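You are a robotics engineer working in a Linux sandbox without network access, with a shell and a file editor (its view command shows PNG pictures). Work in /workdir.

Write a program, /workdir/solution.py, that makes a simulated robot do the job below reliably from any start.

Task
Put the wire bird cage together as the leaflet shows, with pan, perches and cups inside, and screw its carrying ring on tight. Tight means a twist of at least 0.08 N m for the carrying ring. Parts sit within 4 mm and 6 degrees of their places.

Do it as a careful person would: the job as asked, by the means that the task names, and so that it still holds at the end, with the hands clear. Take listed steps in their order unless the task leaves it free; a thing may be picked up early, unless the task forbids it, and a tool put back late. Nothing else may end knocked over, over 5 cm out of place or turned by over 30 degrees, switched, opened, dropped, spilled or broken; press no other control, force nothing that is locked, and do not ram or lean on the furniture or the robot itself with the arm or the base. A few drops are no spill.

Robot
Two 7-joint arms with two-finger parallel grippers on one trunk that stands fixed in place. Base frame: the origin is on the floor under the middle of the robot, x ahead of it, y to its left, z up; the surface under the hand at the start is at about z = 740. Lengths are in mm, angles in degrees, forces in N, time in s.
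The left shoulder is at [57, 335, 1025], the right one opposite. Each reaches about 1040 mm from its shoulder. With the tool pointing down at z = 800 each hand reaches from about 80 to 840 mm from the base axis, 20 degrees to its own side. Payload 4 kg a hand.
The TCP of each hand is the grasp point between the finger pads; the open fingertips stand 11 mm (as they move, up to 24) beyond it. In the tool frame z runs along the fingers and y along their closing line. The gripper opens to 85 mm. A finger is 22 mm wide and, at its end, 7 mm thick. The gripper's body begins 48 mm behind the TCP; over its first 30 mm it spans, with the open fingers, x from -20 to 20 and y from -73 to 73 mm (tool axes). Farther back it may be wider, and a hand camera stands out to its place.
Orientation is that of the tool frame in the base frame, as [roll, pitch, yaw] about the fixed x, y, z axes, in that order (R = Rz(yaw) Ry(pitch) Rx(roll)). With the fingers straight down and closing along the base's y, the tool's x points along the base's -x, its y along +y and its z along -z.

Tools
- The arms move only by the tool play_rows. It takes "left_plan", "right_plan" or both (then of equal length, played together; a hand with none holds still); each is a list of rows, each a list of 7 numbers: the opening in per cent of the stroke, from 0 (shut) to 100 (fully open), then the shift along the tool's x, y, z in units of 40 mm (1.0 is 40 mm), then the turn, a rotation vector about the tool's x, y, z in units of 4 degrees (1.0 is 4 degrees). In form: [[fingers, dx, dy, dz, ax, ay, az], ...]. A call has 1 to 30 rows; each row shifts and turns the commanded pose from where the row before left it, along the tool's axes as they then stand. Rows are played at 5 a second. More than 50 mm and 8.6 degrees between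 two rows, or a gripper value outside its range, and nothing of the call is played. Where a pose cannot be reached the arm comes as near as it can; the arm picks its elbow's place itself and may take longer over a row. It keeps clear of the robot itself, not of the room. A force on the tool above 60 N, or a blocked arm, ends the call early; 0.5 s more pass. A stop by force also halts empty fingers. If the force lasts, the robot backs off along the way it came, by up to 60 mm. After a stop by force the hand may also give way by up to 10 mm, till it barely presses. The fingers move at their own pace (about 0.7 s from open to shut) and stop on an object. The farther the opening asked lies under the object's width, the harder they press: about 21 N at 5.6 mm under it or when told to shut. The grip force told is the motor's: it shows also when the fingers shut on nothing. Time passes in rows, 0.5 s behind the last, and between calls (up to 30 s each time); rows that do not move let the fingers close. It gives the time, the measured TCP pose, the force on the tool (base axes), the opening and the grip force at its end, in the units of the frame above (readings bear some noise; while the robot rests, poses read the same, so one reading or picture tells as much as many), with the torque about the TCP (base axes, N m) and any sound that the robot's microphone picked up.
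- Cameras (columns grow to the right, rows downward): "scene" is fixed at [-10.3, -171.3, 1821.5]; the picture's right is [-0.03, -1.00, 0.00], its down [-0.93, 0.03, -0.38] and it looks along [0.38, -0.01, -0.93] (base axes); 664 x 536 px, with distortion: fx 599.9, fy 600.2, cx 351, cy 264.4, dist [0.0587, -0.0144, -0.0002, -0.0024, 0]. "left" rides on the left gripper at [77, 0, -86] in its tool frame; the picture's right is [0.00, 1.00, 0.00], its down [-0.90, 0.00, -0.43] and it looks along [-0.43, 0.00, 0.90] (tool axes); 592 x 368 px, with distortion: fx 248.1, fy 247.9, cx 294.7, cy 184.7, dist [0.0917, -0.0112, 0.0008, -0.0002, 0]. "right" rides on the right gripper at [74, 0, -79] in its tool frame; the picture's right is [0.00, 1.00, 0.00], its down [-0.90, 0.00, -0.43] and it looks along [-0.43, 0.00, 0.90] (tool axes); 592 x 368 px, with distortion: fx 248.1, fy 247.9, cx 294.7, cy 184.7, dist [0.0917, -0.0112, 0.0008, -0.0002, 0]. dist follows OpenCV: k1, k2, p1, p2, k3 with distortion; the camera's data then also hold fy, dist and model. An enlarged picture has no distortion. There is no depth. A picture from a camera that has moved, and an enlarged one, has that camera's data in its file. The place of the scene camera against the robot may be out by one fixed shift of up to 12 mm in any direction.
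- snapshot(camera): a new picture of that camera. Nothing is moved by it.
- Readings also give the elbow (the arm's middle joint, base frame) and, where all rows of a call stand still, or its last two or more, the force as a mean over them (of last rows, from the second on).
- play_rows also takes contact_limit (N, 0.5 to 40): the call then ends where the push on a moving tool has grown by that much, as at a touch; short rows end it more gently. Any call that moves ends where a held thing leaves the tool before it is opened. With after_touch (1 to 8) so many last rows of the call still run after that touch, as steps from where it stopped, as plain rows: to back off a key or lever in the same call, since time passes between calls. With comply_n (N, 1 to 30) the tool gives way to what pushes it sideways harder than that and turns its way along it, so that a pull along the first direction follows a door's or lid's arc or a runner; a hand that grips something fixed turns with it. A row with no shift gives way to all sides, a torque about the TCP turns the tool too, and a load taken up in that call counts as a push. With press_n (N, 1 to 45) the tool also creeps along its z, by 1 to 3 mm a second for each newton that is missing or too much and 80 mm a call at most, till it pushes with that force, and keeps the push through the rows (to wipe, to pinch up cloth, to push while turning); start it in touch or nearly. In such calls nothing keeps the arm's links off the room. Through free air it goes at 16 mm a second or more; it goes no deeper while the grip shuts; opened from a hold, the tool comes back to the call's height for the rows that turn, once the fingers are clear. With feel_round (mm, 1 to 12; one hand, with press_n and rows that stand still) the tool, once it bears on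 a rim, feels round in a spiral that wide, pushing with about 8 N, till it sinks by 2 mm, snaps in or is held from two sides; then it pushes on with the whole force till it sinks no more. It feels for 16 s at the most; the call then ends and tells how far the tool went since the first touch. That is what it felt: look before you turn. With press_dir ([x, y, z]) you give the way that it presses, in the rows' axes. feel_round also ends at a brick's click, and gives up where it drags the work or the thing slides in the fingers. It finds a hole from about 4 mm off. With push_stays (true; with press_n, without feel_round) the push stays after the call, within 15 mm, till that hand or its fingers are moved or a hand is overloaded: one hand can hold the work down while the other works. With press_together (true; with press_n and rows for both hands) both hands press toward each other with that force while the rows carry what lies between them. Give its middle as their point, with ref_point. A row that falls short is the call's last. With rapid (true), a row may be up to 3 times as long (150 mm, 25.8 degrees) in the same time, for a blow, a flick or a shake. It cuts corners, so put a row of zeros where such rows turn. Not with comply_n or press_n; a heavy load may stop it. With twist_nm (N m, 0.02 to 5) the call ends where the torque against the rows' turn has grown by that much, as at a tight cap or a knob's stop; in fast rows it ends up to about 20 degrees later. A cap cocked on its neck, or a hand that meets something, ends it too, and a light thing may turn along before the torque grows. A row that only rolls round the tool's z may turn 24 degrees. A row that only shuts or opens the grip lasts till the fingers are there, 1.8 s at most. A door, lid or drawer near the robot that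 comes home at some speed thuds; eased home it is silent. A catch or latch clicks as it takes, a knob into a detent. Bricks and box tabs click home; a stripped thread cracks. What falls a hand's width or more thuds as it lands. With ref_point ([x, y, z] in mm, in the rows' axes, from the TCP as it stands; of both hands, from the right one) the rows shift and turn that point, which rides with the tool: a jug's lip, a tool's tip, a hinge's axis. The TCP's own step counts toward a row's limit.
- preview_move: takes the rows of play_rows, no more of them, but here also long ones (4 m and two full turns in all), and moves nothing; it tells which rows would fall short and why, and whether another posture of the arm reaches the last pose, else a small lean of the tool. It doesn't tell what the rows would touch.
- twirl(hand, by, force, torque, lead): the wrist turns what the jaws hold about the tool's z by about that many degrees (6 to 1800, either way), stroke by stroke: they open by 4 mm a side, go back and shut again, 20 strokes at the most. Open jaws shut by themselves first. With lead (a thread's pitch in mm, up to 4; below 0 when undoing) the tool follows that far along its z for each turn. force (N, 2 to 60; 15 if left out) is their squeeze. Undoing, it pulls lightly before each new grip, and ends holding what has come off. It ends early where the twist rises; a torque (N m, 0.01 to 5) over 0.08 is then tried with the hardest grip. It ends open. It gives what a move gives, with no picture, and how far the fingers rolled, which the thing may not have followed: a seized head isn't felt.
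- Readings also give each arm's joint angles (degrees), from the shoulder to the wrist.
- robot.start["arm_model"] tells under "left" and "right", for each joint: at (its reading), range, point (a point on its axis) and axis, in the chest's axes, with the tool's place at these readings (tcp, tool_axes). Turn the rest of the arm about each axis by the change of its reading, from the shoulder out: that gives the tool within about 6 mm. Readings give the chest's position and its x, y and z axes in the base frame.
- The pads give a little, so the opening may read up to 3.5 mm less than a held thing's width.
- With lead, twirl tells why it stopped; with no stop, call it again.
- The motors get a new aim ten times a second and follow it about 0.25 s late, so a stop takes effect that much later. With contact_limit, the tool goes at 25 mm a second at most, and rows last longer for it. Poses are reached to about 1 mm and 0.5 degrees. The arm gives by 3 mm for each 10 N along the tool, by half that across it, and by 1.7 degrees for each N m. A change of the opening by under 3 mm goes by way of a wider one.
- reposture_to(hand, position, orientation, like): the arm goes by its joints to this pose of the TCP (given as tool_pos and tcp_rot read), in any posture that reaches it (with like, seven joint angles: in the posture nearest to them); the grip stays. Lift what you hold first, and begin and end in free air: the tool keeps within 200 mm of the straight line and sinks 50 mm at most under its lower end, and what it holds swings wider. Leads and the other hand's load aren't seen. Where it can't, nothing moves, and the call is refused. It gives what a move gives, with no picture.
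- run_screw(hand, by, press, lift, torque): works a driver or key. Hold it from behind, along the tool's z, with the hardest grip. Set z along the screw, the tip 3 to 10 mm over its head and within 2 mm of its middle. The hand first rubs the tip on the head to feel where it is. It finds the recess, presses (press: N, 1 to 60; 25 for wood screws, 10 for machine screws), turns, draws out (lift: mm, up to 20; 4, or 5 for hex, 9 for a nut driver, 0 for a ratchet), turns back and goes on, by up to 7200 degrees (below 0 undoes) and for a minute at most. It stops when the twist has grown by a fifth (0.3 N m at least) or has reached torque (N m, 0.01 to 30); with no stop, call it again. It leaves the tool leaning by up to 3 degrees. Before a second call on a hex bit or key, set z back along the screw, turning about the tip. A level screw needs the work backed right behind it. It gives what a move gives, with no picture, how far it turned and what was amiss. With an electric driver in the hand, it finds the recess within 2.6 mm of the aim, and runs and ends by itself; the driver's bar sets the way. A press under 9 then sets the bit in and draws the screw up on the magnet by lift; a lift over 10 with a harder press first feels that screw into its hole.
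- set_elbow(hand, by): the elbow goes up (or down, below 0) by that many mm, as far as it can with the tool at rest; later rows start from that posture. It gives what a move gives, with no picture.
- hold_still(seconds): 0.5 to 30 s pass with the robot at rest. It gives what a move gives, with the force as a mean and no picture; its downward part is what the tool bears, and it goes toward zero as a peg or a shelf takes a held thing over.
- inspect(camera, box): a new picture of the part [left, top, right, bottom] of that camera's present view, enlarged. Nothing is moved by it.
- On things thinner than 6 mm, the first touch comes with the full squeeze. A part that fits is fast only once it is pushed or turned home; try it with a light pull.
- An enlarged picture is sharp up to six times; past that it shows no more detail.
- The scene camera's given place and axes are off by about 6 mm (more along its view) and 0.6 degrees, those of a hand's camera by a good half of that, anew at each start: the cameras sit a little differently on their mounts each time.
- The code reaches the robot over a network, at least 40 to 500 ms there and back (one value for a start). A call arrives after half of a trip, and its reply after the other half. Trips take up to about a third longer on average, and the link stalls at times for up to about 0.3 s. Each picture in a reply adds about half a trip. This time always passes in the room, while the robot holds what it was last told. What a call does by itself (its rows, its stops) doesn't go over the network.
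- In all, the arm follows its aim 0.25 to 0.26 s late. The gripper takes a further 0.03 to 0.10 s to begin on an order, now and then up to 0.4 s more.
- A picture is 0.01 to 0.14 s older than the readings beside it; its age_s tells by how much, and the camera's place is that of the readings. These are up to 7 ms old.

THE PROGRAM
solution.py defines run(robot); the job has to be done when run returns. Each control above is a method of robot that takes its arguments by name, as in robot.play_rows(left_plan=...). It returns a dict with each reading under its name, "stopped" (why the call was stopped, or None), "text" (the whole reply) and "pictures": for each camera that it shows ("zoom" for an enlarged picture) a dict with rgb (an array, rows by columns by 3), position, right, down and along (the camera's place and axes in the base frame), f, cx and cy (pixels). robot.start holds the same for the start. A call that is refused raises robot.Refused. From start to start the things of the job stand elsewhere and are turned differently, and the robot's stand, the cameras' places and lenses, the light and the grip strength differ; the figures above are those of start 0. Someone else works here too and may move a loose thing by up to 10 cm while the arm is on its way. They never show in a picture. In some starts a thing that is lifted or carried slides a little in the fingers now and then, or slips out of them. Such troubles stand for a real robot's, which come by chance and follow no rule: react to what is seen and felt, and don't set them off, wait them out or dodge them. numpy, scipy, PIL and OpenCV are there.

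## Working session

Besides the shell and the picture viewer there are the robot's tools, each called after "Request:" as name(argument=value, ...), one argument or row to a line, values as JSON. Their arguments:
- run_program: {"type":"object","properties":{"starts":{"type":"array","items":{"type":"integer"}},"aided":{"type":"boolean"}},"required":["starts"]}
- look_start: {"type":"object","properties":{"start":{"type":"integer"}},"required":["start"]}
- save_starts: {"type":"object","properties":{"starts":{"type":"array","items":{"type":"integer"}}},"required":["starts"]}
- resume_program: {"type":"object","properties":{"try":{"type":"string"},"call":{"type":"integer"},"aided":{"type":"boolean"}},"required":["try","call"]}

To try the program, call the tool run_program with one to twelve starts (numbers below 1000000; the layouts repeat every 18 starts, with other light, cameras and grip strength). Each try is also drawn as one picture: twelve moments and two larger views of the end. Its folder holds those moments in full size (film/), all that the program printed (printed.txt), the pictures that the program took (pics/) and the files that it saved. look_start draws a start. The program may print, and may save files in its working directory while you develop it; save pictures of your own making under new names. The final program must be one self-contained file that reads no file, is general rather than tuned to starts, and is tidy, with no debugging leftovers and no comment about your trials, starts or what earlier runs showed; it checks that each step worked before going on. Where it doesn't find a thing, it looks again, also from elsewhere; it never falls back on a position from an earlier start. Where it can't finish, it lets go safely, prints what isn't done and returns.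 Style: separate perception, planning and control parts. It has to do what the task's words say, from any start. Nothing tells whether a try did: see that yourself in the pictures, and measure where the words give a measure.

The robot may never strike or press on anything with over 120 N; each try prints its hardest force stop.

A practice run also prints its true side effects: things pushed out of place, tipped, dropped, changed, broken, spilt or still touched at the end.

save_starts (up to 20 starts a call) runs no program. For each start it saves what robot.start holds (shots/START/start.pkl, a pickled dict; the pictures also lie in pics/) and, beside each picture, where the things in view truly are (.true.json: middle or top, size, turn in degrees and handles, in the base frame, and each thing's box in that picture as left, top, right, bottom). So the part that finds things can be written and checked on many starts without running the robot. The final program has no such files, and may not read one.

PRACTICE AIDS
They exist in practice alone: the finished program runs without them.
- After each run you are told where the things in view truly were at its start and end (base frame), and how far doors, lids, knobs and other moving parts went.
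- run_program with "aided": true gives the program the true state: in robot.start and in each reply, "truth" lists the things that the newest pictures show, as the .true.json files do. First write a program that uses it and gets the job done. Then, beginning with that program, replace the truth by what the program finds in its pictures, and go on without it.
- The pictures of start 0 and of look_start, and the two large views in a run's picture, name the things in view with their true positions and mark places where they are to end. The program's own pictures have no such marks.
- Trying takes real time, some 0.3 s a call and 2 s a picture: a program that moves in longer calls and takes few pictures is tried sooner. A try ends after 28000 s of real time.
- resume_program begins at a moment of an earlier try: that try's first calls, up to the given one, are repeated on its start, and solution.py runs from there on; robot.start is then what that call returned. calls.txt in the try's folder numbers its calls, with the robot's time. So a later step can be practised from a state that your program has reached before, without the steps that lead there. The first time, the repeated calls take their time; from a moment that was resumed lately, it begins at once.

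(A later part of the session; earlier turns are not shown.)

```bash
cd /workdir; cat src/a_geometry.py src/b_shapes.py
```

```text
import itertools
from dataclasses import dataclass, field
from functools import cached_property, lru_cache

import cv2
import numpy as np
from scipy.sparse.csgraph import dijkstra
from scipy.spatial.transform import Rotation


# ----------------------------------------------------------------------------
# Rigid frames (4 x 4 matrices; mm and degrees)
# ----------------------------------------------------------------------------

X, Y, Z = np.eye(3)
SAME = np.eye(4)


def frame(axes=np.eye(3), origin=(0, 0, 0)):
    result = np.eye(4)
    result[:3, :3] = axes
    result[:3, 3] = origin
    return result


def shift(x=0.0, y=0.0, z=0.0):
    return frame(origin=(x, y, z))


def turn(axis, degrees):
    return frame(Rotation.from_rotvec(np.multiply(axis, degrees), degrees=True).as_matrix())


def level(x, y, z, yaw):
    return shift(x, y, z) @ turn(Z, yaw)


def inverse(pose):
    return frame(pose[:3, :3].T, -pose[:3, :3].T @ pose[:3, 3])


def carry(pose, points):
    """Points of the frame `pose`, expressed in its parent."""
    return np.asarray(points, float) @ pose[:3, :3].T + pose[:3, 3]


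def from_twist(twist):
    """The frame for three shifts and a rotation vector."""
    return frame(Rotation.from_rotvec(twist[3:], degrees=True).as_matrix(), twist[:3])


def to_twist(pose):
    return np.r_[pose[:3, 3], Rotation.from_matrix(pose[:3, :3]).as_rotvec(degrees=True)]


def apart(first, second):
    """Distance and angle between two frames."""
    twist = to_twist(inverse(first) @ second)
    return np.linalg.norm(twist[:3]), np.linalg.norm(twist[3:])


def unit(vectors):
    vectors = np.asarray(vectors, float)
    return vectors / np.maximum(np.linalg.norm(vectors, axis=-1, keepdims=True), 1e-9)


def angle_between(first, second):
    return np.degrees(np.arccos(np.clip((unit(first) * unit(second)).sum(-1), -1, 1)))


def heading(vector):
    return np.degrees(np.arctan2(vector[1], vector[0]))


def lean(pose):
    """Angle between a frame's z and the vertical."""
    return angle_between(pose[:3, 2], Z)


def levelled(pose):
    return level(*pose[:3, 3], heading(pose[:3, 0]))


def wrapped(degrees, period=360):
    return (degrees + period / 2) % period - period / 2


# ----------------------------------------------------------------------------
# Perception: the shapes of the kit's parts and of the hand
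# ----------------------------------------------------------------------------

class Shape:
    """A rigid thing as the camera sees it: edges, wires, boxes and a body of revolution about z.

    `lines` are rows of two ends and a wire radius (0 for a plain edge); `boxes` and the
    `profile` of (radius, height) pairs are opaque; `bulk` are the boxes that a hand must avoid.
    """

    def __init__(self, lines=(), boxes=(), profile=(), bulk=None):
        self.lines = np.array(lines, float).reshape(-1, 7)
        self.boxes = np.array(boxes, float).reshape(-1, 2, 3)
        self.profile = np.array(profile, float).reshape(-1, 2)
        ends = np.vstack([self.lines[:, :3] - self.lines[:, 6:], self.lines[:, 3:6] + self.lines[:, 6:],
                          self.boxes.reshape(-1, 3),
                          *(np.c_[side * self.profile[:, [0, 0]], self.profile[:, 1]] for side in (-1, 1))])
        self.low, self.high = ends.min(0), ends.max(0)
        self.middle = (self.low + self.high) / 2
        self.corners = np.array(list(itertools.product(*zip(self.low, self.high))))
        self.bulk = np.array([(self.low, self.high)] if bulk is None else bulk, float)

    @cached_property
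    def skin(self):
        """Points all over the faces of the bulk."""
        points = []
        for low, high in self.bulk:
            grid = np.stack(np.meshgrid(*(np.linspace(a, b, 2 + int((b - a) // 16)) for a, b in zip(low, high))), -1)
            points.append(grid[((grid == low) | (grid == high)).any(-1)])
        return np.vstack(points)

    def distance(self, points):
        """How far the nearest of the points is from the bulk (negative inside)."""
        beyond = np.maximum(self.bulk[:, 0, None] - points, points - self.bulk[:, 1, None])
        return (np.linalg.norm(np.maximum(beyond, 0), axis=-1) + np.minimum(beyond.max(-1), 0)).min()

    def flanks(self, eye):
        """The straight sides of the body of revolution, as seen from `eye`."""
        lines = []
        for (r0, z0), (r1, z1) in zip(self.profile, self.profile[1:]):
            if z1 - z0 < 4:
                continue
            cosine = (r0 + (r1 - r0) * (eye[2] - z0) / (z1 - z0)) / max(np.hypot(*eye[:2]), 1e-6)
            if abs(cosine) < 1:
                for angle in np.arctan2(eye[1], eye[0]) + np.array([-1, 1]) * np.arccos(cosine):
                    c, s = np.cos(angle), np.sin(angle)
                    lines.append((r0 * c, r0 * s, z0, r1 * c, r1 * s, z1, 0))
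        return np.array(lines).reshape(-1, 7)

    def outline(self, eye, spacing):
        """Points, directions and wire radii along all lines that `eye` can see."""
        lines = np.vstack([self.lines, self.flanks(eye)])
        spans = lines[:, 3:6] - lines[:, :3]
        ends = np.cumsum(np.linalg.norm(spans, axis=1))
        walked = np.arange(spacing / 2, ends[-1], spacing)
        index = np.searchsorted(ends, walked)
        tangents = unit(spans)[index]
        points = lines[index, 3:6] - tangents * (ends[index] - walked)[:, None]
        seen = ~self.hides(points, eye)
        return points[seen], tangents[seen], lines[index, 6][seen]

    def hides(self, points, eye):
        """Which points have an opaque part of this shape between them and `eye`."""
        way = eye - points
        way = np.where(abs(way) < 1e-9, 1e-9, way)
        hidden = np.zeros(len(points), bool)
        for low, high in self.boxes:
            first, second = (low + 0.1 - points) / way, (high - 0.1 - points) / way
            enter, leave = np.minimum(first, second).max(1), np.maximum(first, second).min(1)
            hidden |= (leave > np.maximum(enter, 0)) & (enter < 1)
        if len(self.profile):
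            radii, heights = self.profile.T
            size = max(np.ptp(heights), radii.max())
            nearest = np.maximum(((np.array([0, 0, heights.mean()]) - points) * unit(way)).sum(1) - 1.2 * size, 0)
            steps = nearest[:, None] + np.r_[0.5, 1, np.linspace(2, 2.4 * size, 16)]
            probes = points[:, None] + unit(way)[:, None] * steps[..., None]
            wall = np.interp(probes[..., 2], heights, radii)
            between = (probes[..., 2] > heights[0] + 0.1) & (probes[..., 2] < heights[-1] - 0.1)
            hidden |= (between & (np.hypot(probes[..., 0], probes[..., 1]) < wall - 0.15)).any(1)
        return hidden


def chain(points, radius=0.0):
    return [(*a, *b, radius) for a, b in zip(points, points[1:])]


def loop(points, radius=0.0):
    return chain([*points, points[0]], radius)


def arc(radius, first, last, steps, pose=SAME):
    angles = np.radians(np.linspace(first, last, steps + 1))
    return list(carry(pose, np.c_[np.cos(angles), np.sin(angles), 0 * angles] * radius))


def circle(radius, pose=SAME, wire=0.0):
    return chain(arc(radius, 0, 360, 36, pose), wire)


def box(xs, ys, zs):
    return tuple(zip(sorted(xs), sorted(ys), sorted(zs)))


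def centred(half_x, half_y, zs):
    return box((-half_x, half_x), (-half_y, half_y), zs)


def lid(of_box, wire=0.0):
    """The four upper edges of a box."""
    (x0, y0, _), (x1, y1, z) = of_box
    return loop([(x0, y0, z), (x1, y0, z), (x1, y1, z), (x0, y1, z)], wire)


# The base's frame: origin under its middle, x along its length.
FLOOR_Z = 14.0
POST_TOP = 156.0
WALL_AT = (100.5, 70.5)

# A wall's frame: origin in the middle of its lower edge, x along it, y toward the inside of the cage.
WALL_HEIGHT = 140.0
HOOK_X, HOOK_Y, PERCH_Z = 40.0, 7.8, 91.0
HOLDER_X, HOLDER_Y, HOLDER_Z = 30.0, 22.7, 100.0

CUP_RADIUS, CUP_STEP, CUP_HEIGHT = 18.5, 16.0, 32.0
NUT_RADIUS, NUT_HEIGHT, LOOP_Z = 12.0, 12.0, 31.0
HUB_RADIUS, HUB_TOP, STUD_TOP = 12.5, 76.0, 85.0
PAN_HALF, PAN_HEIGHT = (90.3, 60.2), 18.0
BOARD_TOP = 9.0


def base_shape():
    """The plate with four posts; each post has a slot toward either neighbour."""
    plate = centred(117.6, 87.6, (0, FLOOR_Z - 0.4))
    lines, boxes, bulk = lid(plate), [plate], [plate]
    inner, bottom, slot, outer = -7.7, -3.3, 2.05, 7.8
    section = np.array([(outer, outer), (inner, outer), (inner, slot), (bottom, slot), (bottom, -slot),
                        (inner, -slot), (inner, inner), (-slot, inner), (-slot, bottom), (slot, bottom),
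                        (slot, inner), (outer, inner)])
    blocks = np.array([(bottom, outer, bottom, outer), (inner, bottom, slot, outer), (slot, outer, inner, bottom),
                       (inner, -slot, inner, -slot), (inner, outer, inner, outer)])
    for sides in itertools.product((-1, 1), repeat=2):
        corners = (section + WALL_AT) * sides
        lines += loop([(x, y, POST_TOP) for x, y in corners])
        lines += [(x, y, FLOOR_Z + 20, x, y, POST_TOP - 2, 0) for x, y in corners[[0, 1, 2, 5, 6, 7, 10, 11]]]
        *pieces, post = (box((block[:2] + WALL_AT[0]) * sides[0], (block[2:] + WALL_AT[1]) * sides[1],
                             (FLOOR_Z, POST_TOP)) for block in blocks)
        boxes += pieces
        bulk.append(post)
    return Shape(lines, boxes, bulk=bulk)


def wall_shape(half_width, fittings):
    """A wire frame with upright bars, two rails and the wires of its fittings."""
    top, bars = WALL_HEIGHT - 1.4, int(half_width / 14)
    lines = loop([(-half_width, 0, 1.3), (half_width, 0, 1.3), (half_width, 0, top), (-half_width, 0, top)], 1.3)
    lines += [(x, 0, 4, x, 0, top - 3, 0.85) for x in 13.43 * np.arange(-bars, bars + 1)]
    lines += [(3 - half_width, 0, z, half_width - 3, 0, z, 1.05) for z in (28.9, 99.8)]
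    extra = Shape(fittings)
    return Shape(lines + fittings, bulk=[centred(half_width + 1.3, 1.3, (0, WALL_HEIGHT)), (extra.low, extra.high)])


def hook_wires():
    bend = [(-9.5, 0, 11), *arc(6.8, 180, 360, 6, turn(X, 90)), (9.5, 0, 11)]
    return [line for x in (-HOOK_X, HOOK_X) for line in chain(list(carry(shift(x, HOOK_Y, PERCH_Z + 1), bend)), 1.0)]


def holder_wires():
    return [line for x in (-HOLDER_X, HOLDER_X) for line in circle(17, shift(x, HOLDER_Y, HOLDER_Z), 1.0)]


def door_wires():
    return loop([(33.4, 0, 30), *arc(33.4, 0, 180, 12, shift(z=80.3) @ turn(X, 90)), (-33.4, 0, 30)], 1.6)


def roof_shape():
    """A frame with a dome of wires that meet under the hub."""
    rim = 9.7
    outer, inner = centred(110.9, 80.9, (0, rim)), centred(96.8, 66.8, (0, rim))
    lines = lid(outer) + lid(inner) + lid(centred(110.9, 80.9, (0, 0))) + lid(centred(73.8, 51.7, (0, 42.1)), 0.9)
    lines += circle(HUB_RADIUS, shift(z=HUB_TOP)) + circle(17, shift(z=57.8))
    dome = [(99, 69, 31), (88, 61, 43), (74, 52, 51), (52, 36, 58), (13, 13, STUD_TOP)]
    boxes = [box((-110.9, 110.9), (side * 66.8, side * 80.9), (0, rim)) for side in (-1, 1)]
    boxes += [box((side * 96.8, side * 110.9), (-80.9, 80.9), (0, rim)) for side in (-1, 1)]
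    return Shape(lines, boxes, [(17, 54), (17, 57.8), (HUB_RADIUS, 57.8), (HUB_RADIUS, HUB_TOP)],
                 [outer] + [centred(x, y, (0, z)) for x, y, z in dome])


def pan_shape():
    corner = 6.0
    rim = [point for k, sides in enumerate([(1, 1), (-1, 1), (-1, -1), (1, -1)]) for point in
           arc(corner, 90 * k, 90 * k + 90, 3, shift(*np.multiply(np.subtract(PAN_HALF, corner), sides), PAN_HEIGHT))]
    return Shape(loop(rim), [centred(PAN_HALF[0] - 1, PAN_HALF[1] - 1, (0, PAN_HEIGHT - 1))])


def cup_shape():
    lines = circle(10.8) + circle(CUP_RADIUS, shift(z=CUP_STEP))
    lines += circle(CUP_RADIUS, shift(z=CUP_HEIGHT)) + circle(16.1, shift(z=CUP_HEIGHT))
    return Shape(lines, profile=[(10.8, 0), (14.7, 8), (14.7, CUP_STEP), (CUP_RADIUS, CUP_STEP),
                                 (CUP_RADIUS, CUP_HEIGHT)])


def ring_shape():
    """A knurled nut under a loop that stands in its x-z plane."""
    lines = circle(NUT_RADIUS) + circle(NUT_RADIUS, shift(z=NUT_HEIGHT))
    lines += circle(16, shift(z=LOOP_Z) @ turn(X, 90), 2.2)
    return Shape(lines, profile=[(NUT_RADIUS, 0), (NUT_RADIUS, NUT_HEIGHT), (5, 15)])


def perch_shape():
    """A rod along z, with its origin in the middle."""
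    return Shape(circle(5, shift(z=-67)) + circle(5, shift(z=67)), profile=[(5, -67), (5, 67)])


RACK_SLOTS = (-115.0, -40.0, 55.4, 125.5)
RACK_MIDDLE = -35.0
RACK_PERCHES = (72.0, 115.0)


def rack_shape():
    """The board with a pair of rails for each wall and two cradles for each perch."""
    board = centred(140, 165, (0, BOARD_TOP))
    rails = [box((RACK_MIDDLE - 55, RACK_MIDDLE + 55), (y + 2.45 * side, y + 11 * side), (BOARD_TOP, 31))
             for y in RACK_SLOTS for side in (-1, 1)]
    cradles = [box((x - 10, x + 10), (y - 5, y + 5), (BOARD_TOP, 26)) for x in RACK_PERCHES for y in (-35, -125)]
    return Shape([line for solid in [board] + rails for line in lid(solid)], [board] + rails,
                 bulk=[board] + rails + cradles)


BASE, ROOF, PAN, CUP = base_shape(), roof_shape(), pan_shape(), cup_shape()
RING, PERCH, RACK = ring_shape(), perch_shape(), rack_shape()
LONG_WALL = wall_shape(95.1, hook_wires())
RINGED_WALL = wall_shape(65.0, holder_wires())
DOOR_WALL = wall_shape(65.0, door_wires())

FULL_GAP = 85.0


def fingertip(gap):
    """How far the fingertips stand beyond the TCP at an opening."""
    return np.sqrt(57.5 ** 2 - (gap / 2 - 5.7) ** 2) - 33.1


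def pads_shape():
    """The edges of the open finger pads that the hand's own camera sees, in the tool frame."""
    tip, root, lines = 8.7, -28.7, []
    for side in (-1, 1):
        face, seam, back = side * 42.55, side * 44.03, side * 49.07
        lines += [(8, face, tip, -8, face, tip, 0), (-10.92, face, tip - 3, -10.92, face, root + 4, 0)]
        lines += [(10.92, y, tip - 5, 10.92, y, root + 2, 0) for y in (seam, back)]
        lines += [(10.92, seam, z, 10.92, back, z, 0) for z in (tip - 3.43, root)]
    return Shape(lines)


PADS = pads_shape()


@lru_cache(maxsize=None)
def hand_shape(gap):
    """The gripper, its camera and the wrist, in the tool frame."""
    half, tip = gap / 2, fingertip(gap)
    solids = [centred(40, 44, (-135, -80)), box((-58, -30), (-16, 16), (-135, -74)), centred(48, 48, (-355, -125))]
    knuckle, crank = np.array([half + 32, tip - 48]), np.array([max(half + 32, 65), -61 - 0.28 * gap])
    links = np.linspace(knuckle, crank, 4)
    for side in (-1, 1):
        solids += [box((-11, 11), (side * half, side * (half + 7)), (tip - 40, tip)),
                   box((-7, 7), (side * (half + 7), side * (half + 13)), (tip - 42, tip - 9)),
                   box((-19, 19), (side * half, side * (half + 18)), (tip - 58, tip - 40)),
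                   box((-19, 19), (side * max(half - 22, 0), side * (half + 18)), (-98, tip - 56))]
        solids += [box((-11, 11), (side * half, side * out), (-98, front + 2))
                   for out, front in zip(links[1:, 0], links[:-1, 1])]
    camera = [box((60, 102), (-15, 15), (-112, -72)), box((30, 92), (-47, 47), (-175, -108))]
    return Shape(boxes=solids, bulk=solids + camera)
```

```bash
cd /workdir; cat src/c_fitting.py
```

```text
# ----------------------------------------------------------------------------
# Perception: fitting a shape's outline to pictures
# ----------------------------------------------------------------------------

class View:
    """A picture without distortion and the frame of its camera (x right, y down, z ahead).

    `screens` are the (pose, shape) pairs of the hands, which hide what lies behind them.
    """

    def __init__(self, picture, pose, screens=()):
        self.rgb, self.focal = picture["rgb"], picture["f"]
        self.centre = np.array([picture["cx"], picture["cy"]]) - 0.5
        self.size = np.array(self.rgb.shape[1::-1])
        self.pose, self.eye, self.screens = pose, pose[:3, 3], list(screens)

    @cached_property
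    def smooth(self):
        return cv2.GaussianBlur(self.rgb.astype(np.float32), (0, 0), 0.8)

    def project(self, points):
        """Pixels and depths of points."""
        local = carry(inverse(self.pose), points)
        depth = np.maximum(local[..., 2], 1e-3)
        return local[..., :2] / depth[..., None] * self.focal + self.centre, depth

    def ray(self, pixels):
        flat = (np.asarray(pixels, float) - self.centre) / self.focal
        return unit(np.concatenate([flat, np.ones_like(flat[..., :1])], -1) @ self.pose[:3, :3].T)

    def at_height(self, pixels, height):
        ray = self.ray(pixels)
        return self.eye + ray * (height - self.eye[2]) / np.minimum(ray[..., 2:], -1e-3)

    def shows(self, points, others=()):
        """Which points are inside the picture and hidden neither by a hand nor by `others`."""
        pixels, depth = self.project(points)
        seen = (depth > 30) & np.all((pixels > 3) & (pixels < self.size - 4), axis=-1)
        for pose, shape in [*self.screens, *others]:
            back = inverse(pose)
            seen[seen] = ~shape.hides(carry(back, points[seen]), carry(back, self.eye))
        return seen


class Trace:
    """The outline of a shape at a pose in one view, with the edge strength across it."""

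    MOST_POINTS = 600

    def __init__(self, view, shape, pose, others=()):
        self.view = view
        eye = carry(inverse(pose), view.eye)
        spacing = np.clip(4 * np.linalg.norm(eye - shape.middle) / view.focal, 0.5, 5)
        points, tangents, radii = shape.outline(eye, spacing)
        pixels, depth = view.project(carry(pose, points))
        run = view.project(carry(pose, points + 0.2 * tangents))[0] - pixels
        broadside = np.linalg.norm(run, axis=1) * depth / view.focal > 0.04
        keep = np.flatnonzero(view.shows(carry(pose, points), others) & broadside)
        if len(keep) > self.MOST_POINTS:
            keep = keep[np.linspace(0, len(keep) - 1, self.MOST_POINTS).astype(int)]
        self.points, self.pixels, self.along = points[keep], pixels[keep], unit(run[keep])
        self.across = self.along[:, ::-1] * [1, -1]
        self.scale = view.focal / depth[keep]
        self.half_width = radii[keep] * self.scale
        self.trust, self.found = np.zeros(len(keep)), self.pixels

    def __len__(self):
        return len(self.points)

    def strength(self, reach):
        """Edge strength (0 to 1) at whole-pixel offsets from -reach to reach across each point."""
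        wire = np.where(self.half_width > 0, np.hypot(self.half_width, 0.8), 0)[:, None]

        def slope(offsets):
            rise = 0
            for along, side in itertools.product((-1.5, 0, 1.5), (-1, 1)):
                at = (self.pixels[:, None] + (offsets + 0.7 * side)[..., None] * self.across[:, None]
                      + along * self.along[:, None]).astype(np.float32)
                rise = rise + side * cv2.remap(self.view.smooth, at[..., 0], at[..., 1], cv2.INTER_LINEAR,
                                               borderMode=cv2.BORDER_REPLICATE)
            return np.linalg.norm(rise, axis=-1) / 3

        offsets = np.arange(-reach, reach + 1.0)
        value = slope(offsets - wire)
        if wire.any():
            value = np.sqrt(value * slope(offsets + wire))
        return value / (value + 25)

    def match(self, tolerance):
        """Finds the best edge within about `tolerance` mm of each point."""
        spread = np.maximum(tolerance * self.scale, 1.0)
        reach = int(np.ceil(2 * spread.max())) + 1
        value = self.strength(reach)
        left, middle, right = value[:, :-2], value[:, 1:-1], value[:, 2:]
        offsets = np.arange(1 - reach, reach) + 0.5 * (right - left) / np.maximum(2 * middle - left - right, 1e-6)
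        peak = (middle >= left) & (middle > right) & (middle > 0.2)
        merit = np.where(peak, middle * np.exp(-0.5 * np.minimum((offsets / spread[:, None]) ** 2, 50)), 0)
        rows, best = np.arange(len(self)), merit.argmax(1)
        self.trust = np.where(merit[rows, best] > 0.02, middle[rows, best], 0)
        self.found = self.pixels + np.where(self.trust > 0, offsets[rows, best], 0)[:, None] * self.across

    def misfit(self, pose):
        """How far (px) each point lies from its matched edge at that pose."""
        return ((self.view.project(carry(pose, self.points))[0] - self.found) * self.across).sum(1)

    def on_edge(self, pose):
        return (self.trust > 0) & (abs(self.misfit(pose)) < np.maximum(0.45 * self.scale, 0.9))

    def rates(self, pose):
        """Pixels across the outline for a small twist of the shape."""
        relative = inverse(self.view.pose) @ pose
        local = carry(relative, self.points)
        flat = local[:, :2] / local[:, 2:]
        pull = np.c_[self.across, -(self.across * flat).sum(1)] * self.view.focal / local[:, 2:] @ relative[:3, :3]
        return np.c_[pull, np.radians(np.cross(self.points, pull))]


@dataclass
class Fit:
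    """Where a shape was found. `quality` is the share of its outline that lies on edges."""
    pose: np.ndarray
    quality: float = 0.0
    traces: list = field(default_factory=list)


def leeway(spread, about=SAME):
    """The twists by which a shape may be off: `spread` (three shifts, three turns) in its frame `about`."""
    axes = about[:3, :3]
    swing = np.radians(np.cross(about[:3, 3], axes.T).T)
    return np.block([[axes, swing], [np.zeros((3, 3)), axes]]) * np.maximum(spread, 1e-3)


def trace_all(views, shape, pose, others=()):
    traces = (Trace(view, shape, pose, others) for view in views)
    return [trace for trace in traces if len(trace) >= 8]


def search(traces, pose, play):
    """The pose with the strongest outline within the leeway `play` of the given one."""
    random = np.random.default_rng(0)
    rates = [trace.rates(pose) @ play for trace in traces]
    reaches = [int(np.clip(2.5 * np.linalg.norm(rate, axis=1).max(), 4, 150)) for rate in rates]
    profiles = [trace.strength(reach).astype(np.float32) for trace, reach in zip(traces, reaches)]
    profiles = [profile - cv2.blur(profile, (41, 1)) * 0.7 for profile in profiles]
    in_mm = np.vstack([rate / trace.scale[:, None] for rate, trace in zip(rates, traces)])
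    stiffness = in_mm.T @ in_mm / len(in_mm)
    tries = np.vstack([np.zeros(6), random.normal(size=(2000, 6))])
    for blur in np.geomspace(max(0.22 * np.sqrt(np.trace(stiffness)), 0.3), 0.2, 7):
        score = -0.003 * (tries ** 2).sum(1)
        for trace, rate, reach, profile in zip(traces, rates, reaches, profiles):
            soft = cv2.GaussianBlur(profile, (0, 1), max(blur * np.median(trace.scale), 0.5))
            rows = np.arange(0, len(trace), 2)
            columns = np.clip(np.rint(tries @ rate[rows].T).astype(int) + reach, 0, 2 * reach)
            score = score + soft[rows, columns].sum(1) * 2 / len(in_mm)
        best = tries[np.argsort(-score)[:80]]
        jitter = np.linalg.cholesky(np.linalg.inv(stiffness / blur ** 2 + 4 * np.eye(6)))
        tries = np.vstack([best, np.repeat(best, 8, 0) + 0.6 * random.normal(size=(640, 6)) @ jitter.T])
    return pose @ from_twist(play @ best[0])


def adjust(traces, pose, guess, play, tolerance):
    """Robust least squares on matched traces, held loosely to the guess."""
    for softening in (2, 1, 1):
        normal, pull = np.eye(6), -np.linalg.solve(play, to_twist(inverse(guess) @ pose))
        for trace in traces:
            misfit, rate = trace.misfit(pose), trace.rates(pose) @ play
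            outlying = misfit / np.maximum(0.5 * tolerance * trace.scale, 0.6) / softening
            weight = trace.trust / (0.25 + (0.15 * trace.scale) ** 2) / (1 + outlying ** 2) * min(1, 150 / len(trace))
            normal = normal + rate.T @ (rate * weight[:, None])
            pull = pull - rate.T @ (misfit * weight)
        pose = pose @ from_twist(play @ np.linalg.solve(normal, pull))
    return pose


def locate(views, shape, guess, play, others=()):
    """Finds a shape within the leeway `play` of a guess. `others` are (pose, shape) pairs that may hide it."""
    pose = guess
    for share in (1, 0.3):
        traces = trace_all(views, shape, pose, others)
        if not traces:
            return Fit(guess)
        pose = search(traces, pose, play * share)
    for tolerance in (0.8, 0.5, 0.35):
        traces = trace_all(views, shape, pose, others)
        if not traces:
            return Fit(guess)
        for trace in traces:
            trace.match(tolerance)
        pose = adjust(traces, pose, guess, play, tolerance)
    return Fit(pose, np.concatenate([trace.on_edge(pose) for trace in traces]).mean(), traces)
```

```bash
cd /workdir; cat src/e_planning.py
```

```text
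# ----------------------------------------------------------------------------
# Planning: what an arm reaches, and free ways for a hand
# ----------------------------------------------------------------------------

DOWN = frame(np.diag([-1.0, 1.0, -1.0]))
LINK_RADIUS = 50.0
MARGIN = 20.0


class Reach:
    """An arm seen as shoulder, elbow and wrist."""

    def __init__(self, model, chest):
        points = carry(chest, model["point"])
        self.shoulder = points[1]
        self.upper, self.fore = np.linalg.norm(points[3] - points[1]), np.linalg.norm(points[5] - points[3])
        self.hand = np.linalg.norm(carry(chest, model["tcp"]) - points[5])
        tool = chest[:3, :3] @ np.array(model["tool_axes"]).T
        self.roll_sign = np.sign(tool[:, 2] @ chest[:3, :3] @ model["axis"][6])
        self.roll_zero = model["at"][6] + self.roll_sign * heading((points[5] - points[3]) @ tool)
        self.most_bend, self.most_roll = model["range"][5][1], model["range"][6][1]

    def joints(self, pose, raised=Z):
        """The elbow and the wrist, with the elbow swung toward `raised`."""
        wrist = carry(pose, [0, 0, -self.hand])
        span = np.linalg.norm(wrist - self.shoulder)
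        line = (wrist - self.shoulder) / span
        along = min((self.upper ** 2 - self.fore ** 2 + span ** 2) / (2 * span), self.upper)
        aside = unit(raised - line * (raised @ line)) * np.sqrt(self.upper ** 2 - along ** 2)
        return self.shoulder + along * line + aside, wrist

    def roll(self, pose, raised=Z):
        """The angle of the last joint."""
        elbow, wrist = self.joints(pose, raised)
        return wrapped(self.roll_zero - self.roll_sign * heading((wrist - elbow) @ pose[:3, :3]))

    def strain(self, pose):
        """0 for an easy pose, about 1 near a joint's limit and infinite beyond."""
        elbow, wrist = self.joints(pose)
        span, full = np.linalg.norm(wrist - self.shoulder), self.upper + self.fore
        bend = angle_between(wrist - elbow, pose[:3, 2])
        excess = np.array([(span - 0.85 * full) / (0.125 * full), (0.48 * full - span) / (0.13 * full),
                           (bend - self.most_bend + 22) / 18, (35 - bend) / 23, (230 - wrist[0]) / 150])
        return np.inf if excess.max() > 1 else (np.maximum(excess, 0) ** 2).sum()

    def effort(self, pose):
        """The strain, and more where the last joint nears the end of its range."""
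        return self.strain(pose) + max(abs(self.roll(pose)) - 135, 0) / 30


def between(start, end, shares, whole_turns=0):
    """Poses on the way: the tool's axis swings straight over while the tool rolls about it."""
    swing = unit(np.cross(start[:3, 2], end[:3, 2])) * angle_between(start[:3, 2], end[:3, 2])
    roll = heading(end[:3, 0] @ (turn(swing, 1) @ start)[:3, :3]) + 360 * whole_turns
    return [frame((turn(swing, share) @ start @ turn(Z, roll * share))[:3, :3],
                  start[:3, 3] + share * (end[:3, 3] - start[:3, 3])) for share in shares]


def stride(start, end, whole_turns=0, step=45.0, angle=8.0):
    """Poses a row apart from `start` to `end`, setting off and arriving gently."""
    distance, turned = apart(start, between(start, end, [0.05], whole_turns)[0])
    rows = 20 * max(distance / step, turned / angle)
    for count in itertools.count(1):
        ramp = np.arange(1.0, count + 1)
        lengths = np.minimum(np.minimum(ramp, ramp[::-1]) ** 1.5 / 5, 1)
        if lengths.sum() >= rows:
            return between(start, end, np.cumsum(lengths) / lengths.sum(), whole_turns)


def limb(start, end):
    """An arm's link as an obstacle."""
    along = unit(end - start)
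    across = unit(np.cross(along, Z + 0.01 * Y))
    return (frame(np.c_[across, np.cross(along, across), along], start),
            Shape(boxes=[centred(LINK_RADIUS, LINK_RADIUS, (0, np.linalg.norm(end - start)))]))


def clearance(points, obstacles, table, enough=60.0):
    """The least distance, up to `enough`, from points to the table and to (pose, shape) obstacles."""
    least = min(points[:, 2].min() - table, enough)
    for pose, shape in obstacles:
        local = carry(inverse(pose), points)
        near = np.all((local > shape.low - enough) & (local < shape.high + enough), axis=1)
        if near.any():
            least = min(least, shape.distance(local[near]))
    return least


class Mover:
    """A hand with its load among obstacles. `skin` holds their outer points in the tool frame."""

    def __init__(self, reach, skin, obstacles, table):
        self.reach, self.skin, self.obstacles, self.table = reach, skin, obstacles, table

    def room(self, pose):
        forearm = np.linspace(*self.reach.joints(pose), 8)
        return min(clearance(carry(pose, self.skin), self.obstacles, self.table),
                   clearance(forearm, self.obstacles, self.table, 60 + LINK_RADIUS) - LINK_RADIUS)

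    def turns(self, start, end, raised):
        """The whole turns to add on the way so that the last joint stays within its range."""
        def final_roll(turns):
            poses = between(start, end, np.linspace(0, 1, 13), turns)
            rolls = np.unwrap([self.reach.roll(pose, raised) for pose in poses], period=360)
            return abs(rolls[-1]) + 0.1 * abs(rolls[-1] - rolls[0])
        return min((0, -1, 1), key=final_roll)

    def stopovers(self, pose):
        """Free poses above `pose` and nearer to the arm's easy reach."""
        easy = self.reach.shoulder + (330, -np.sign(self.reach.shoulder[1]) * 100, 0)
        inward = unit((easy - pose[:3, 3]) * (1, 1, 0))
        poses = (shift(*(inward * back + Z * rise)) @ pose
                 for rise, back in itertools.product((0, 30, 70, 130, 200, 280), (0, 60, 140, 240)) if rise or back)
        most_roll = max(abs(self.reach.roll(pose)) + 5, 160)
        return [pose for pose in poses if np.isfinite(self.reach.strain(pose))
                and abs(self.reach.roll(pose)) < most_roll and self.room(pose) > MARGIN]

    def passes(self, start, end, turns):
        """Whether a leg is in reach and keeps its margin, which may be less near a tight end."""
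        poses = stride(start, end, turns, 30, 10)
        if not all(np.isfinite(self.reach.strain(pose)) for pose in poses[1:]):
            return False
        ends = [(pose[:3, 3], self.room(pose) - 1.5) for pose in (start, end)]
        return all(self.room(pose) > min(MARGIN, *(room + 0.1 * np.linalg.norm(pose[:3, 3] - at) for at, room in ends))
                   for pose in poses[::2] + poses[1::2])

    def way(self, start, goal, raised):
        """Legs (end pose, whole turns) of the quickest free way from `start` to `goal`, or None."""
        turns = self.turns(start, goal, raised)
        if self.passes(start, goal, turns):
            return [(goal, turns)]
        outward, inward = [start, *self.stopovers(start)], [*self.stopovers(goal), goal]
        poses = outward + inward
        places, late = np.array([pose[:3, 3] for pose in poses]), np.arange(len(poses)) >= len(outward)
        turning = len(stride(start, frame(goal[:3, :3], start[:3, 3]), turns))
        lengths = np.linalg.norm(places[:, None] - places, axis=-1) / 45
        costs = 3 + 0.3 * lengths + np.maximum(lengths, turning * (late[:, None] != late))
        costs[late[:, None] & ~late] = 0
        free = {}
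        while len(free) < 400:
            previous = dijkstra(costs, indices=0, return_predecessors=True)[1]
            if previous[-1] < 0:
                break
            path = [len(poses) - 1]
            while path[0]:
                path.insert(0, previous[path[0]])
            legs = [(a, b, turns * int(late[a] != late[b])) for a, b in zip(path, path[1:])]
            for a, b, leg_turns in legs:
                if (a, b) not in free:
                    free[a, b] = self.passes(poses[a], poses[b], leg_turns)
                costs[a, b] *= free[a, b]
            if all(free[a, b] for a, b, _ in legs):
                return [(poses[b], leg_turns) for _, b, leg_turns in legs]
        return None


def gaze(mount, target, bearing, elevation, distance):
    """The tool pose whose camera looks at `target` from that direction, with the fingers above its line of sight."""
    outward = shift(*target) @ turn(Z, bearing) @ turn(Y, -elevation) @ shift(distance)
    return outward @ frame(np.c_[-Y, Z, -X]) @ inverse(mount)


# ----------------------------------------------------------------------------
# Planning: how each kind of part is held and set in
# ----------------------------------------------------------------------------

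@dataclass(eq=False)
class Recipe:
    """Poses are in the part's frame, seats in the base's."""
    shape: Shape
    places: list            # for each place in the cage, the seats that fill it
    stances: list           # turns that leave the part looking the same
    grips: list             # pairs of a tool pose and its price
    width: float            # of the part between the fingers
    opening: float          # of the fingers on their way to and from the part
    entry: float            # height over the seat at which the cage begins to guide the part
    spots: list             # the points that have to be lined up
    slack: tuple            # how the part may sit askew in the fingers
    play: float             # how far aside it still goes in
    watched: bool = False   # whether the other hand's camera has to guide it


def spins(count):
    return [turn(Z, 360 * k / count) for k in range(count)]


def wall_seat(quarter):
    return turn(Z, 90 * quarter) @ shift(0, -WALL_AT[1 - quarter % 2], FLOOR_Z)


def wall_recipe(shape, quarters):
    half = shape.high[0] - 1.3
    grips = [(shift(z=WALL_HEIGHT - 6) @ flip @ turn(Y, tilt) @ DOWN @ shift(z=-9), tilt / 100)
             for flip in spins(2) for tilt in (0, 15, 30, 45)]
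    return Recipe(shape, [[wall_seat(quarter)] for quarter in quarters], [SAME], grips, 2.8, 28,
                  POST_TOP - FLOOR_Z, [(-half, 0, 0), (half, 0, 0)], (2.5, 1, 2.5, 1.5, 2, 0.7), 0.75, watched=True)


def cup_recipe(ringed_seat):
    places = [[ringed_seat @ shift(x, HOLDER_Y, HOLDER_Z + 1 - CUP_STEP) @ turn(Z, yaw) for yaw in (90, -90)]
              for x in (-HOLDER_X, HOLDER_X)]
    grip = shift(z=CUP_HEIGHT - 10 + fingertip(2 * CUP_RADIUS) - 2) @ DOWN
    return Recipe(CUP, places, spins(24), [(grip, 0)], 2 * CUP_RADIUS, 56, CUP_STEP, [(0, 0, 0)],
                  (2, 0.7, 2, 1, 3, 0), 1.5)


LYING = turn(X, 90)
ROOF_SEAT = shift(z=POST_TOP - 6)

PAN_RECIPE = Recipe(PAN, [[shift(z=FLOOR_Z) @ spin for spin in spins(2)]], spins(2),
                    [(shift(0, PAN_HALF[1] - 0.5, PAN_HEIGHT + 10) @ flip @ DOWN @ shift(-20), 0) for flip in spins(2)],
                    2.5, 28, POST_TOP - FLOOR_Z, [(-90, 0, 0), (90, 0, 0)], (2, 1, 2, 2.5, 2, 1), 1.5, watched=True)
LONG_RECIPE = wall_recipe(LONG_WALL, (0, 2))
DOOR_RECIPE = wall_recipe(DOOR_WALL, (1, 3))
RINGED_RECIPE = wall_recipe(RINGED_WALL, (1, 3))
PERCH_RECIPE = Recipe(PERCH, [[shift(x, 0, FLOOR_Z + PERCH_Z) @ spin @ LYING for spin in spins(2)]
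                              for x in (-HOOK_X, HOOK_X)], [SAME, turn(Y, 180)],
                      [(inverse(LYING) @ turn(Z, 90) @ DOWN @ shift(z=-12), 0)], 10, 28,
                      POST_TOP - FLOOR_Z - PERCH_Z + 5, [(0, 0, -67), (0, 0, 67)], (2, 0.7, 2, 0.1, 2.5, 0.7), 1.5)
ROOF_RECIPE = Recipe(ROOF, [[ROOF_SEAT @ spin for spin in spins(2)]], spins(2),
                     [(shift(z=60 + fingertip(2 * HUB_RADIUS) - 1) @ spin @ DOWN, 0) for spin in spins(12)],
                     2 * HUB_RADIUS, 50, 6, [(-105, -75, 0), (105, 75, 0), (-105, 75, 0), (105, -75, 0)],
                     (2, 0.7, 2, 1, 2, 2), 0.7, watched=True)
```

```bash
cd /workdir; cat src/f_control.py src/g_cell.py
```

```text
# ----------------------------------------------------------------------------
# Control: moving an arm, and looking through its camera
# ----------------------------------------------------------------------------

STIFF = 30.0    # rows that would give way only at this force run straighter than plain ones


class Trouble(Exception):
    """A step did not go as planned."""


def camera_frame(picture):
    return frame(np.c_[picture["right"], picture["down"], picture["along"]], picture["position"])


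class Arm:
    """One arm with its gripper and camera. `load` is the held part's shape and `grip` its pose in the tool frame."""

    def __init__(self, robot, side):
        start = robot.start
        self.robot, self.side, self.other = robot, side, None
        self.reach = Reach(start["arm_model"][side], frame(np.array(start["chest axes"]).T, start["chest position"]))
        self.read(start)
        self.lens = start["pictures"][side]
        stated = inverse(self.pose) @ camera_frame(self.lens)
        self.mount = frame(Rotation.from_matrix(stated[:3, :3]).as_matrix(), stated[:3, 3])
        self.aim, self.opening, self.load, self.grip = self.pose, FULL_GAP, None, SAME

    def read(self, reply):
        def reading(name):
            return np.array(reply[f"{self.side}_{name}"], float)
        axes = Rotation.from_euler("xyz", reading("tcp_rot"), degrees=True).as_matrix()
        self.pose, self.elbow = frame(axes, reading("tool_pos")), reading("elbow")
        self.force, self.moment, self.gap = reading("wrist_force"), reading("moment"), float(reading("finger_gap"))
        self.joints = reading("joint angles")

    def call(self, control, **arguments):
        try:
            reply = getattr(self.robot, control)(**arguments)
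        except self.robot.Refused as refusal:
            raise Trouble(f"{control} was refused: {refusal}") from refusal
        for arm in (self, self.other):
            if f"{arm.side}_tool_pos" in reply:
                arm.read(reply)
        return reply

    def play(self, poses, opening=None, **options):
        """Moves through poses, one a row. Returns why the arm stopped early, or None."""
        self.opening = self.opening if opening is None else float(np.clip(opening, 0, FULL_GAP))
        steps = (to_twist(inverse(a) @ b) / [40, 40, 40, 4, 4, 4] for a, b in zip([self.aim, *poses], poses))
        rows = [[100 * self.opening / FULL_GAP, *map(float, step)] for step in steps]
        stopped = None
        while rows and not stopped:
            stopped = self.call("play_rows", **{f"{self.side}_plan": rows[:30]}, **options)["stopped"]
            rows = rows[30:]
        distance, angle = apart(self.pose, poses[-1])
        self.aim = self.pose if stopped or distance > 4 or angle > 1.5 else poses[-1]
        return stopped

    def follow(self, legs, opening=None):
        """Moves through free air along legs of (end pose, whole turns)."""
        poses = [self.aim]
        for end, turns in legs:
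            if turns or max(apart(poses[-1], end)) > 0.05:
                poses += stride(poses[-1], end, turns)
        stopped = self.play(poses[1:] or poses, opening)
        distance, angle = apart(self.pose, poses[-1])
        if stopped or distance > 12 or angle > 5:
            raise Trouble(f"the {self.side} hand ended {distance:.0f} mm and {angle:.0f} degrees short: {stopped}")

    def go(self, goal, opening=None):
        self.follow([(goal, 0)], opening)

    def nudge(self, goal, points, tolerance):
        """Brings points of the tool frame over their places at `goal`, as near as the arm's finest steps allow."""
        for attempt in range(8):
            errors = carry(goal, points) - carry(self.pose, points)
            turned = apart(self.pose, goal)[1] > 0.8 or abs(errors - errors.mean(0))[:, :2].max() > 0.45
            aside = np.linalg.norm(errors[:, :2], axis=1).max()
            if not turned and aside < tolerance + 0.05 * attempt and abs(errors[:, 2].mean()) < 1:
                break
            self.aim = self.pose
            self.play(stride(self.pose, goal if turned else shift(*errors.mean(0)) @ self.pose), comply_n=STIFF)

    def slide(self, way, opening=None):
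        """Moves straight by `way` at a moderate pace."""
        stopped = self.play(stride(self.aim, shift(*way) @ self.aim, step=25), opening, comply_n=STIFF)
        if stopped:
            raise Trouble(f"the {self.side} hand was stopped: {stopped}")

    def feel(self, way, force):
        """Moves straight by `way` until the push has grown by `force`. Returns whether it touched."""
        shares = np.linspace(0, 1, 2 + int(np.linalg.norm(way) / 6))[1:]
        poses = between(self.aim, shift(*way) @ self.aim, shares)
        return self.play(poses, comply_n=STIFF, contact_limit=force) is not None

    def press(self, force, poses, **options):
        """Pushes straight down with `force` while going through poses."""
        downward = [float(part) for part in -self.pose[2, :3]]
        stopped = self.play(poses, press_n=force, press_dir=downward, **options)
        self.aim = self.pose
        return stopped

    def fingers(self, opening):
        self.play([self.aim], opening)

    def window(self, points, margin):
        """The box of the camera's picture that holds the points, enlarged six times at most."""
        local = carry(inverse(self.pose @ self.mount), points)
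        flat = np.clip(local[:, :2] / np.maximum(local[:, 2:], 20), -1.5, 1.5)
        squared, (k1, k2) = (flat ** 2).sum(1, keepdims=True), self.lens["dist"][:2]
        pixels = flat * (1 + k1 * squared + k2 * squared ** 2) * self.lens["f"] + (self.lens["cx"], self.lens["cy"])
        border = margin * self.lens["f"] / max(local[:, 2].mean(), 20)
        size = np.array(self.lens["rgb"].shape[1::-1])
        low, high = np.clip(pixels.min(0) - border, 0, size), np.clip(pixels.max(0) + border, 0, size)
        half = size / 2 * np.clip(((high - low) / size).max(), 1 / 6, 1)
        middle = np.clip((low + high) / 2, half, size - half)
        return [int(round(edge)) for edge in (*(middle - half), *(middle + half))]

    def look(self, points, margin=10):
        """An enlarged view of the points."""
        picture = self.call("inspect", camera=self.side, box=self.window(points, margin))["pictures"]["zoom"]
        hands = [(arm.pose, hand_shape(round(arm.gap))) for arm in (self, self.other)]
        return View(picture, self.pose @ self.mount, hands)

    def calibrate(self):
        """Finds how the camera sits on the hand from its view of the open fingers."""
        view = self.look(carry(self.pose, PADS.corners), 5)
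        view.screens = []
        fit = locate([view], PADS, self.pose, leeway((3, 3, 3, 0.35, 0.35, 0.35), self.mount))
        if fit.quality > 0.75:
            self.mount = inverse(fit.pose) @ view.pose
        return fit.quality > 0.75

    def skin(self, opening=None):
        """The outer points of the hand and its load, in the tool frame."""
        hand = hand_shape(round(self.gap if opening is None else opening)).skin
        return hand if self.load is None else np.vstack([hand, carry(self.grip, self.load.skin)])

    def obstacles(self, pose=None):
        """The hand, its load and its links, as the other arm has to avoid them."""
        pose = self.pose if pose is None else pose
        elbow, wrist = self.reach.joints(pose, self.elbow - self.reach.shoulder)
        held = [] if self.load is None else [(pose @ self.grip, self.load)]
        return [(pose, hand_shape(round(self.gap))), limb(elbow, wrist), limb(self.reach.shoulder, elbow), *held]


# ----------------------------------------------------------------------------
# Control: both arms among the things on the table
# ----------------------------------------------------------------------------

GOOD_FIT = 0.65


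class Lost(Trouble):
    """A thing is not where it was last seen."""

    def __init__(self, thing):
        super().__init__(f"the {thing.name} is not where it was")
        thing.pose = None


@dataclass(eq=False)
class Thing:
    """`pose` is None while the thing is held or lost; `seat` is its frame in the base's once it is fitted."""
    name: str
    shape: Shape
    pose: np.ndarray = None
    seat: np.ndarray = None


def resting(pose, aside, height, tilt, yaw):
    """The leeway of a thing that rests at about that pose."""
    return leeway((aside, aside, height, tilt, tilt, yaw), frame(pose[:3, :3].T))


class Cell:
    """The arms and what is known of the things around them."""

    def __init__(self, robot):
        self.arms = left, right = Arm(robot, "left"), Arm(robot, "right")
        left.other, right.other = right, left
        self.table = 740.0
        self.base = Thing("base", BASE)
        self.things = [self.base]

    def obstacles(self, but=None):
        return [(thing.pose, thing.shape) for thing in self.things if thing is not but and thing.pose is not None]

    def set_base(self, pose):
        self.base.pose = pose
        for thing in self.things:
            if thing.seat is not None:
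                thing.pose = pose @ thing.seat

    def mover(self, arm, more=(), but=None, opening=None):
        return Mover(arm.reach, arm.skin(opening), self.obstacles(but) + list(more), self.table)

    def way(self, arm, goal):
        return self.mover(arm, arm.other.obstacles()).way(arm.pose, goal, arm.elbow - arm.reach.shoulder)

    def travel(self, arm, goal, opening=None):
        """Takes a hand to a pose by a free way, sending the other one aside if need be."""
        crowded = Mover(arm.reach, arm.skin(), arm.other.obstacles(), 0).room(goal) < 20
        legs = None if crowded else self.way(arm, goal)
        if legs is None:
            self.park(arm.other)
            legs = self.way(arm, goal)
        if legs is None:
            raise Trouble(f"there is no free way for the {arm.side} hand")
        arm.follow(legs, opening)

    def park(self, arm):
        """Moves a hand up and out to its own side."""
        side = np.sign(arm.reach.shoulder[1])
        for ahead, out in ((400, 470), (330, 600), (480, 380)):
            spot = level(ahead, side * out, self.table + 350, heading(arm.pose[:3, 1]) - 90) @ DOWN
            legs = self.way(arm, spot)
            if legs is not None:
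                return arm.follow(legs)
        raise Trouble(f"the {arm.side} hand cannot make room")

    def face(self, arm, target, distances, elevations, liking=lambda bearing: 0, other_at=(), spots=()):
        """Takes a hand to where its camera sees `target` and the `spots`.

        `liking` prices a bearing; `other_at` are poses that the other hand has to stay free to take.
        """
        options = []
        for distance, elevation, bearing in itertools.product(distances, elevations, range(0, 360, 12)):
            pose = gaze(arm.mount, target, bearing, elevation, distance)
            cost = (arm.reach.effort(pose) + liking(bearing) + np.dot(apart(arm.pose, pose), (0.0005, 0.002))
                    + 0.02 * abs(elevation - elevations[0]) + 0.003 * abs(distance - distances[0]))
            if np.isfinite(cost):
                options.append((cost, pose))
        other = [solid for pose in other_at for solid in arm.other.obstacles(pose)]
        mover, points = self.mover(arm, other), np.array([target, *spots])

        def serves(pose):
            eye = (pose @ arm.mount)[:3, 3]
            hidden = (shape.hides(carry(inverse(at), points), carry(inverse(at), eye)).any()
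                      for at, shape in other if shape is not arm.other.load)
            return mover.room(pose) > 35 and not any(hidden)

        poses = (pose for _, pose in sorted(options, key=lambda option: option[0]) if serves(pose))
        for pose in itertools.islice(poses, 4):
            if not other_at:
                return self.travel(arm, pose, FULL_GAP)
            legs = self.way(arm, pose)
            if legs is not None:
                return arm.follow(legs, FULL_GAP)
        raise Trouble(f"the {arm.side} hand has no place to look from")

    def refine(self, arm, thing, play):
        """Takes a close look at a thing and corrects its pose."""
        view = arm.look(carry(thing.pose, thing.shape.corners), 14)
        fit = locate([view], thing.shape, thing.pose, play, self.obstacles(thing))
        if fit.quality < GOOD_FIT:
            raise Lost(thing)
        thing.pose = fit.pose

    def find_base(self, views, more=()):
        """Corrects the base's pose from views that show it."""
        for play in (resting(self.base.pose, 1.5, 1, 0.2, 0.6), resting(self.base.pose, 5, 1.5, 0.3, 2.5)):
            fit = locate(views, BASE, self.base.pose, play, [*self.obstacles(self.base), *more])
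            if fit.quality >= GOOD_FIT:
                return self.set_base(fit.pose)
        raise Lost(self.base)

    def find_load(self, arm, views, spread):
        """Corrects how a part lies in the hand from views that show it."""
        for scale in (1, 3):
            play = leeway(np.multiply(spread, scale), inverse(arm.grip))
            fit = locate(views, arm.load, arm.pose @ arm.grip, play, self.obstacles())
            if fit.quality >= GOOD_FIT:
                arm.grip = inverse(arm.pose) @ fit.pose
                return
        raise Trouble(f"the part in the {arm.side} hand cannot be made out")
```

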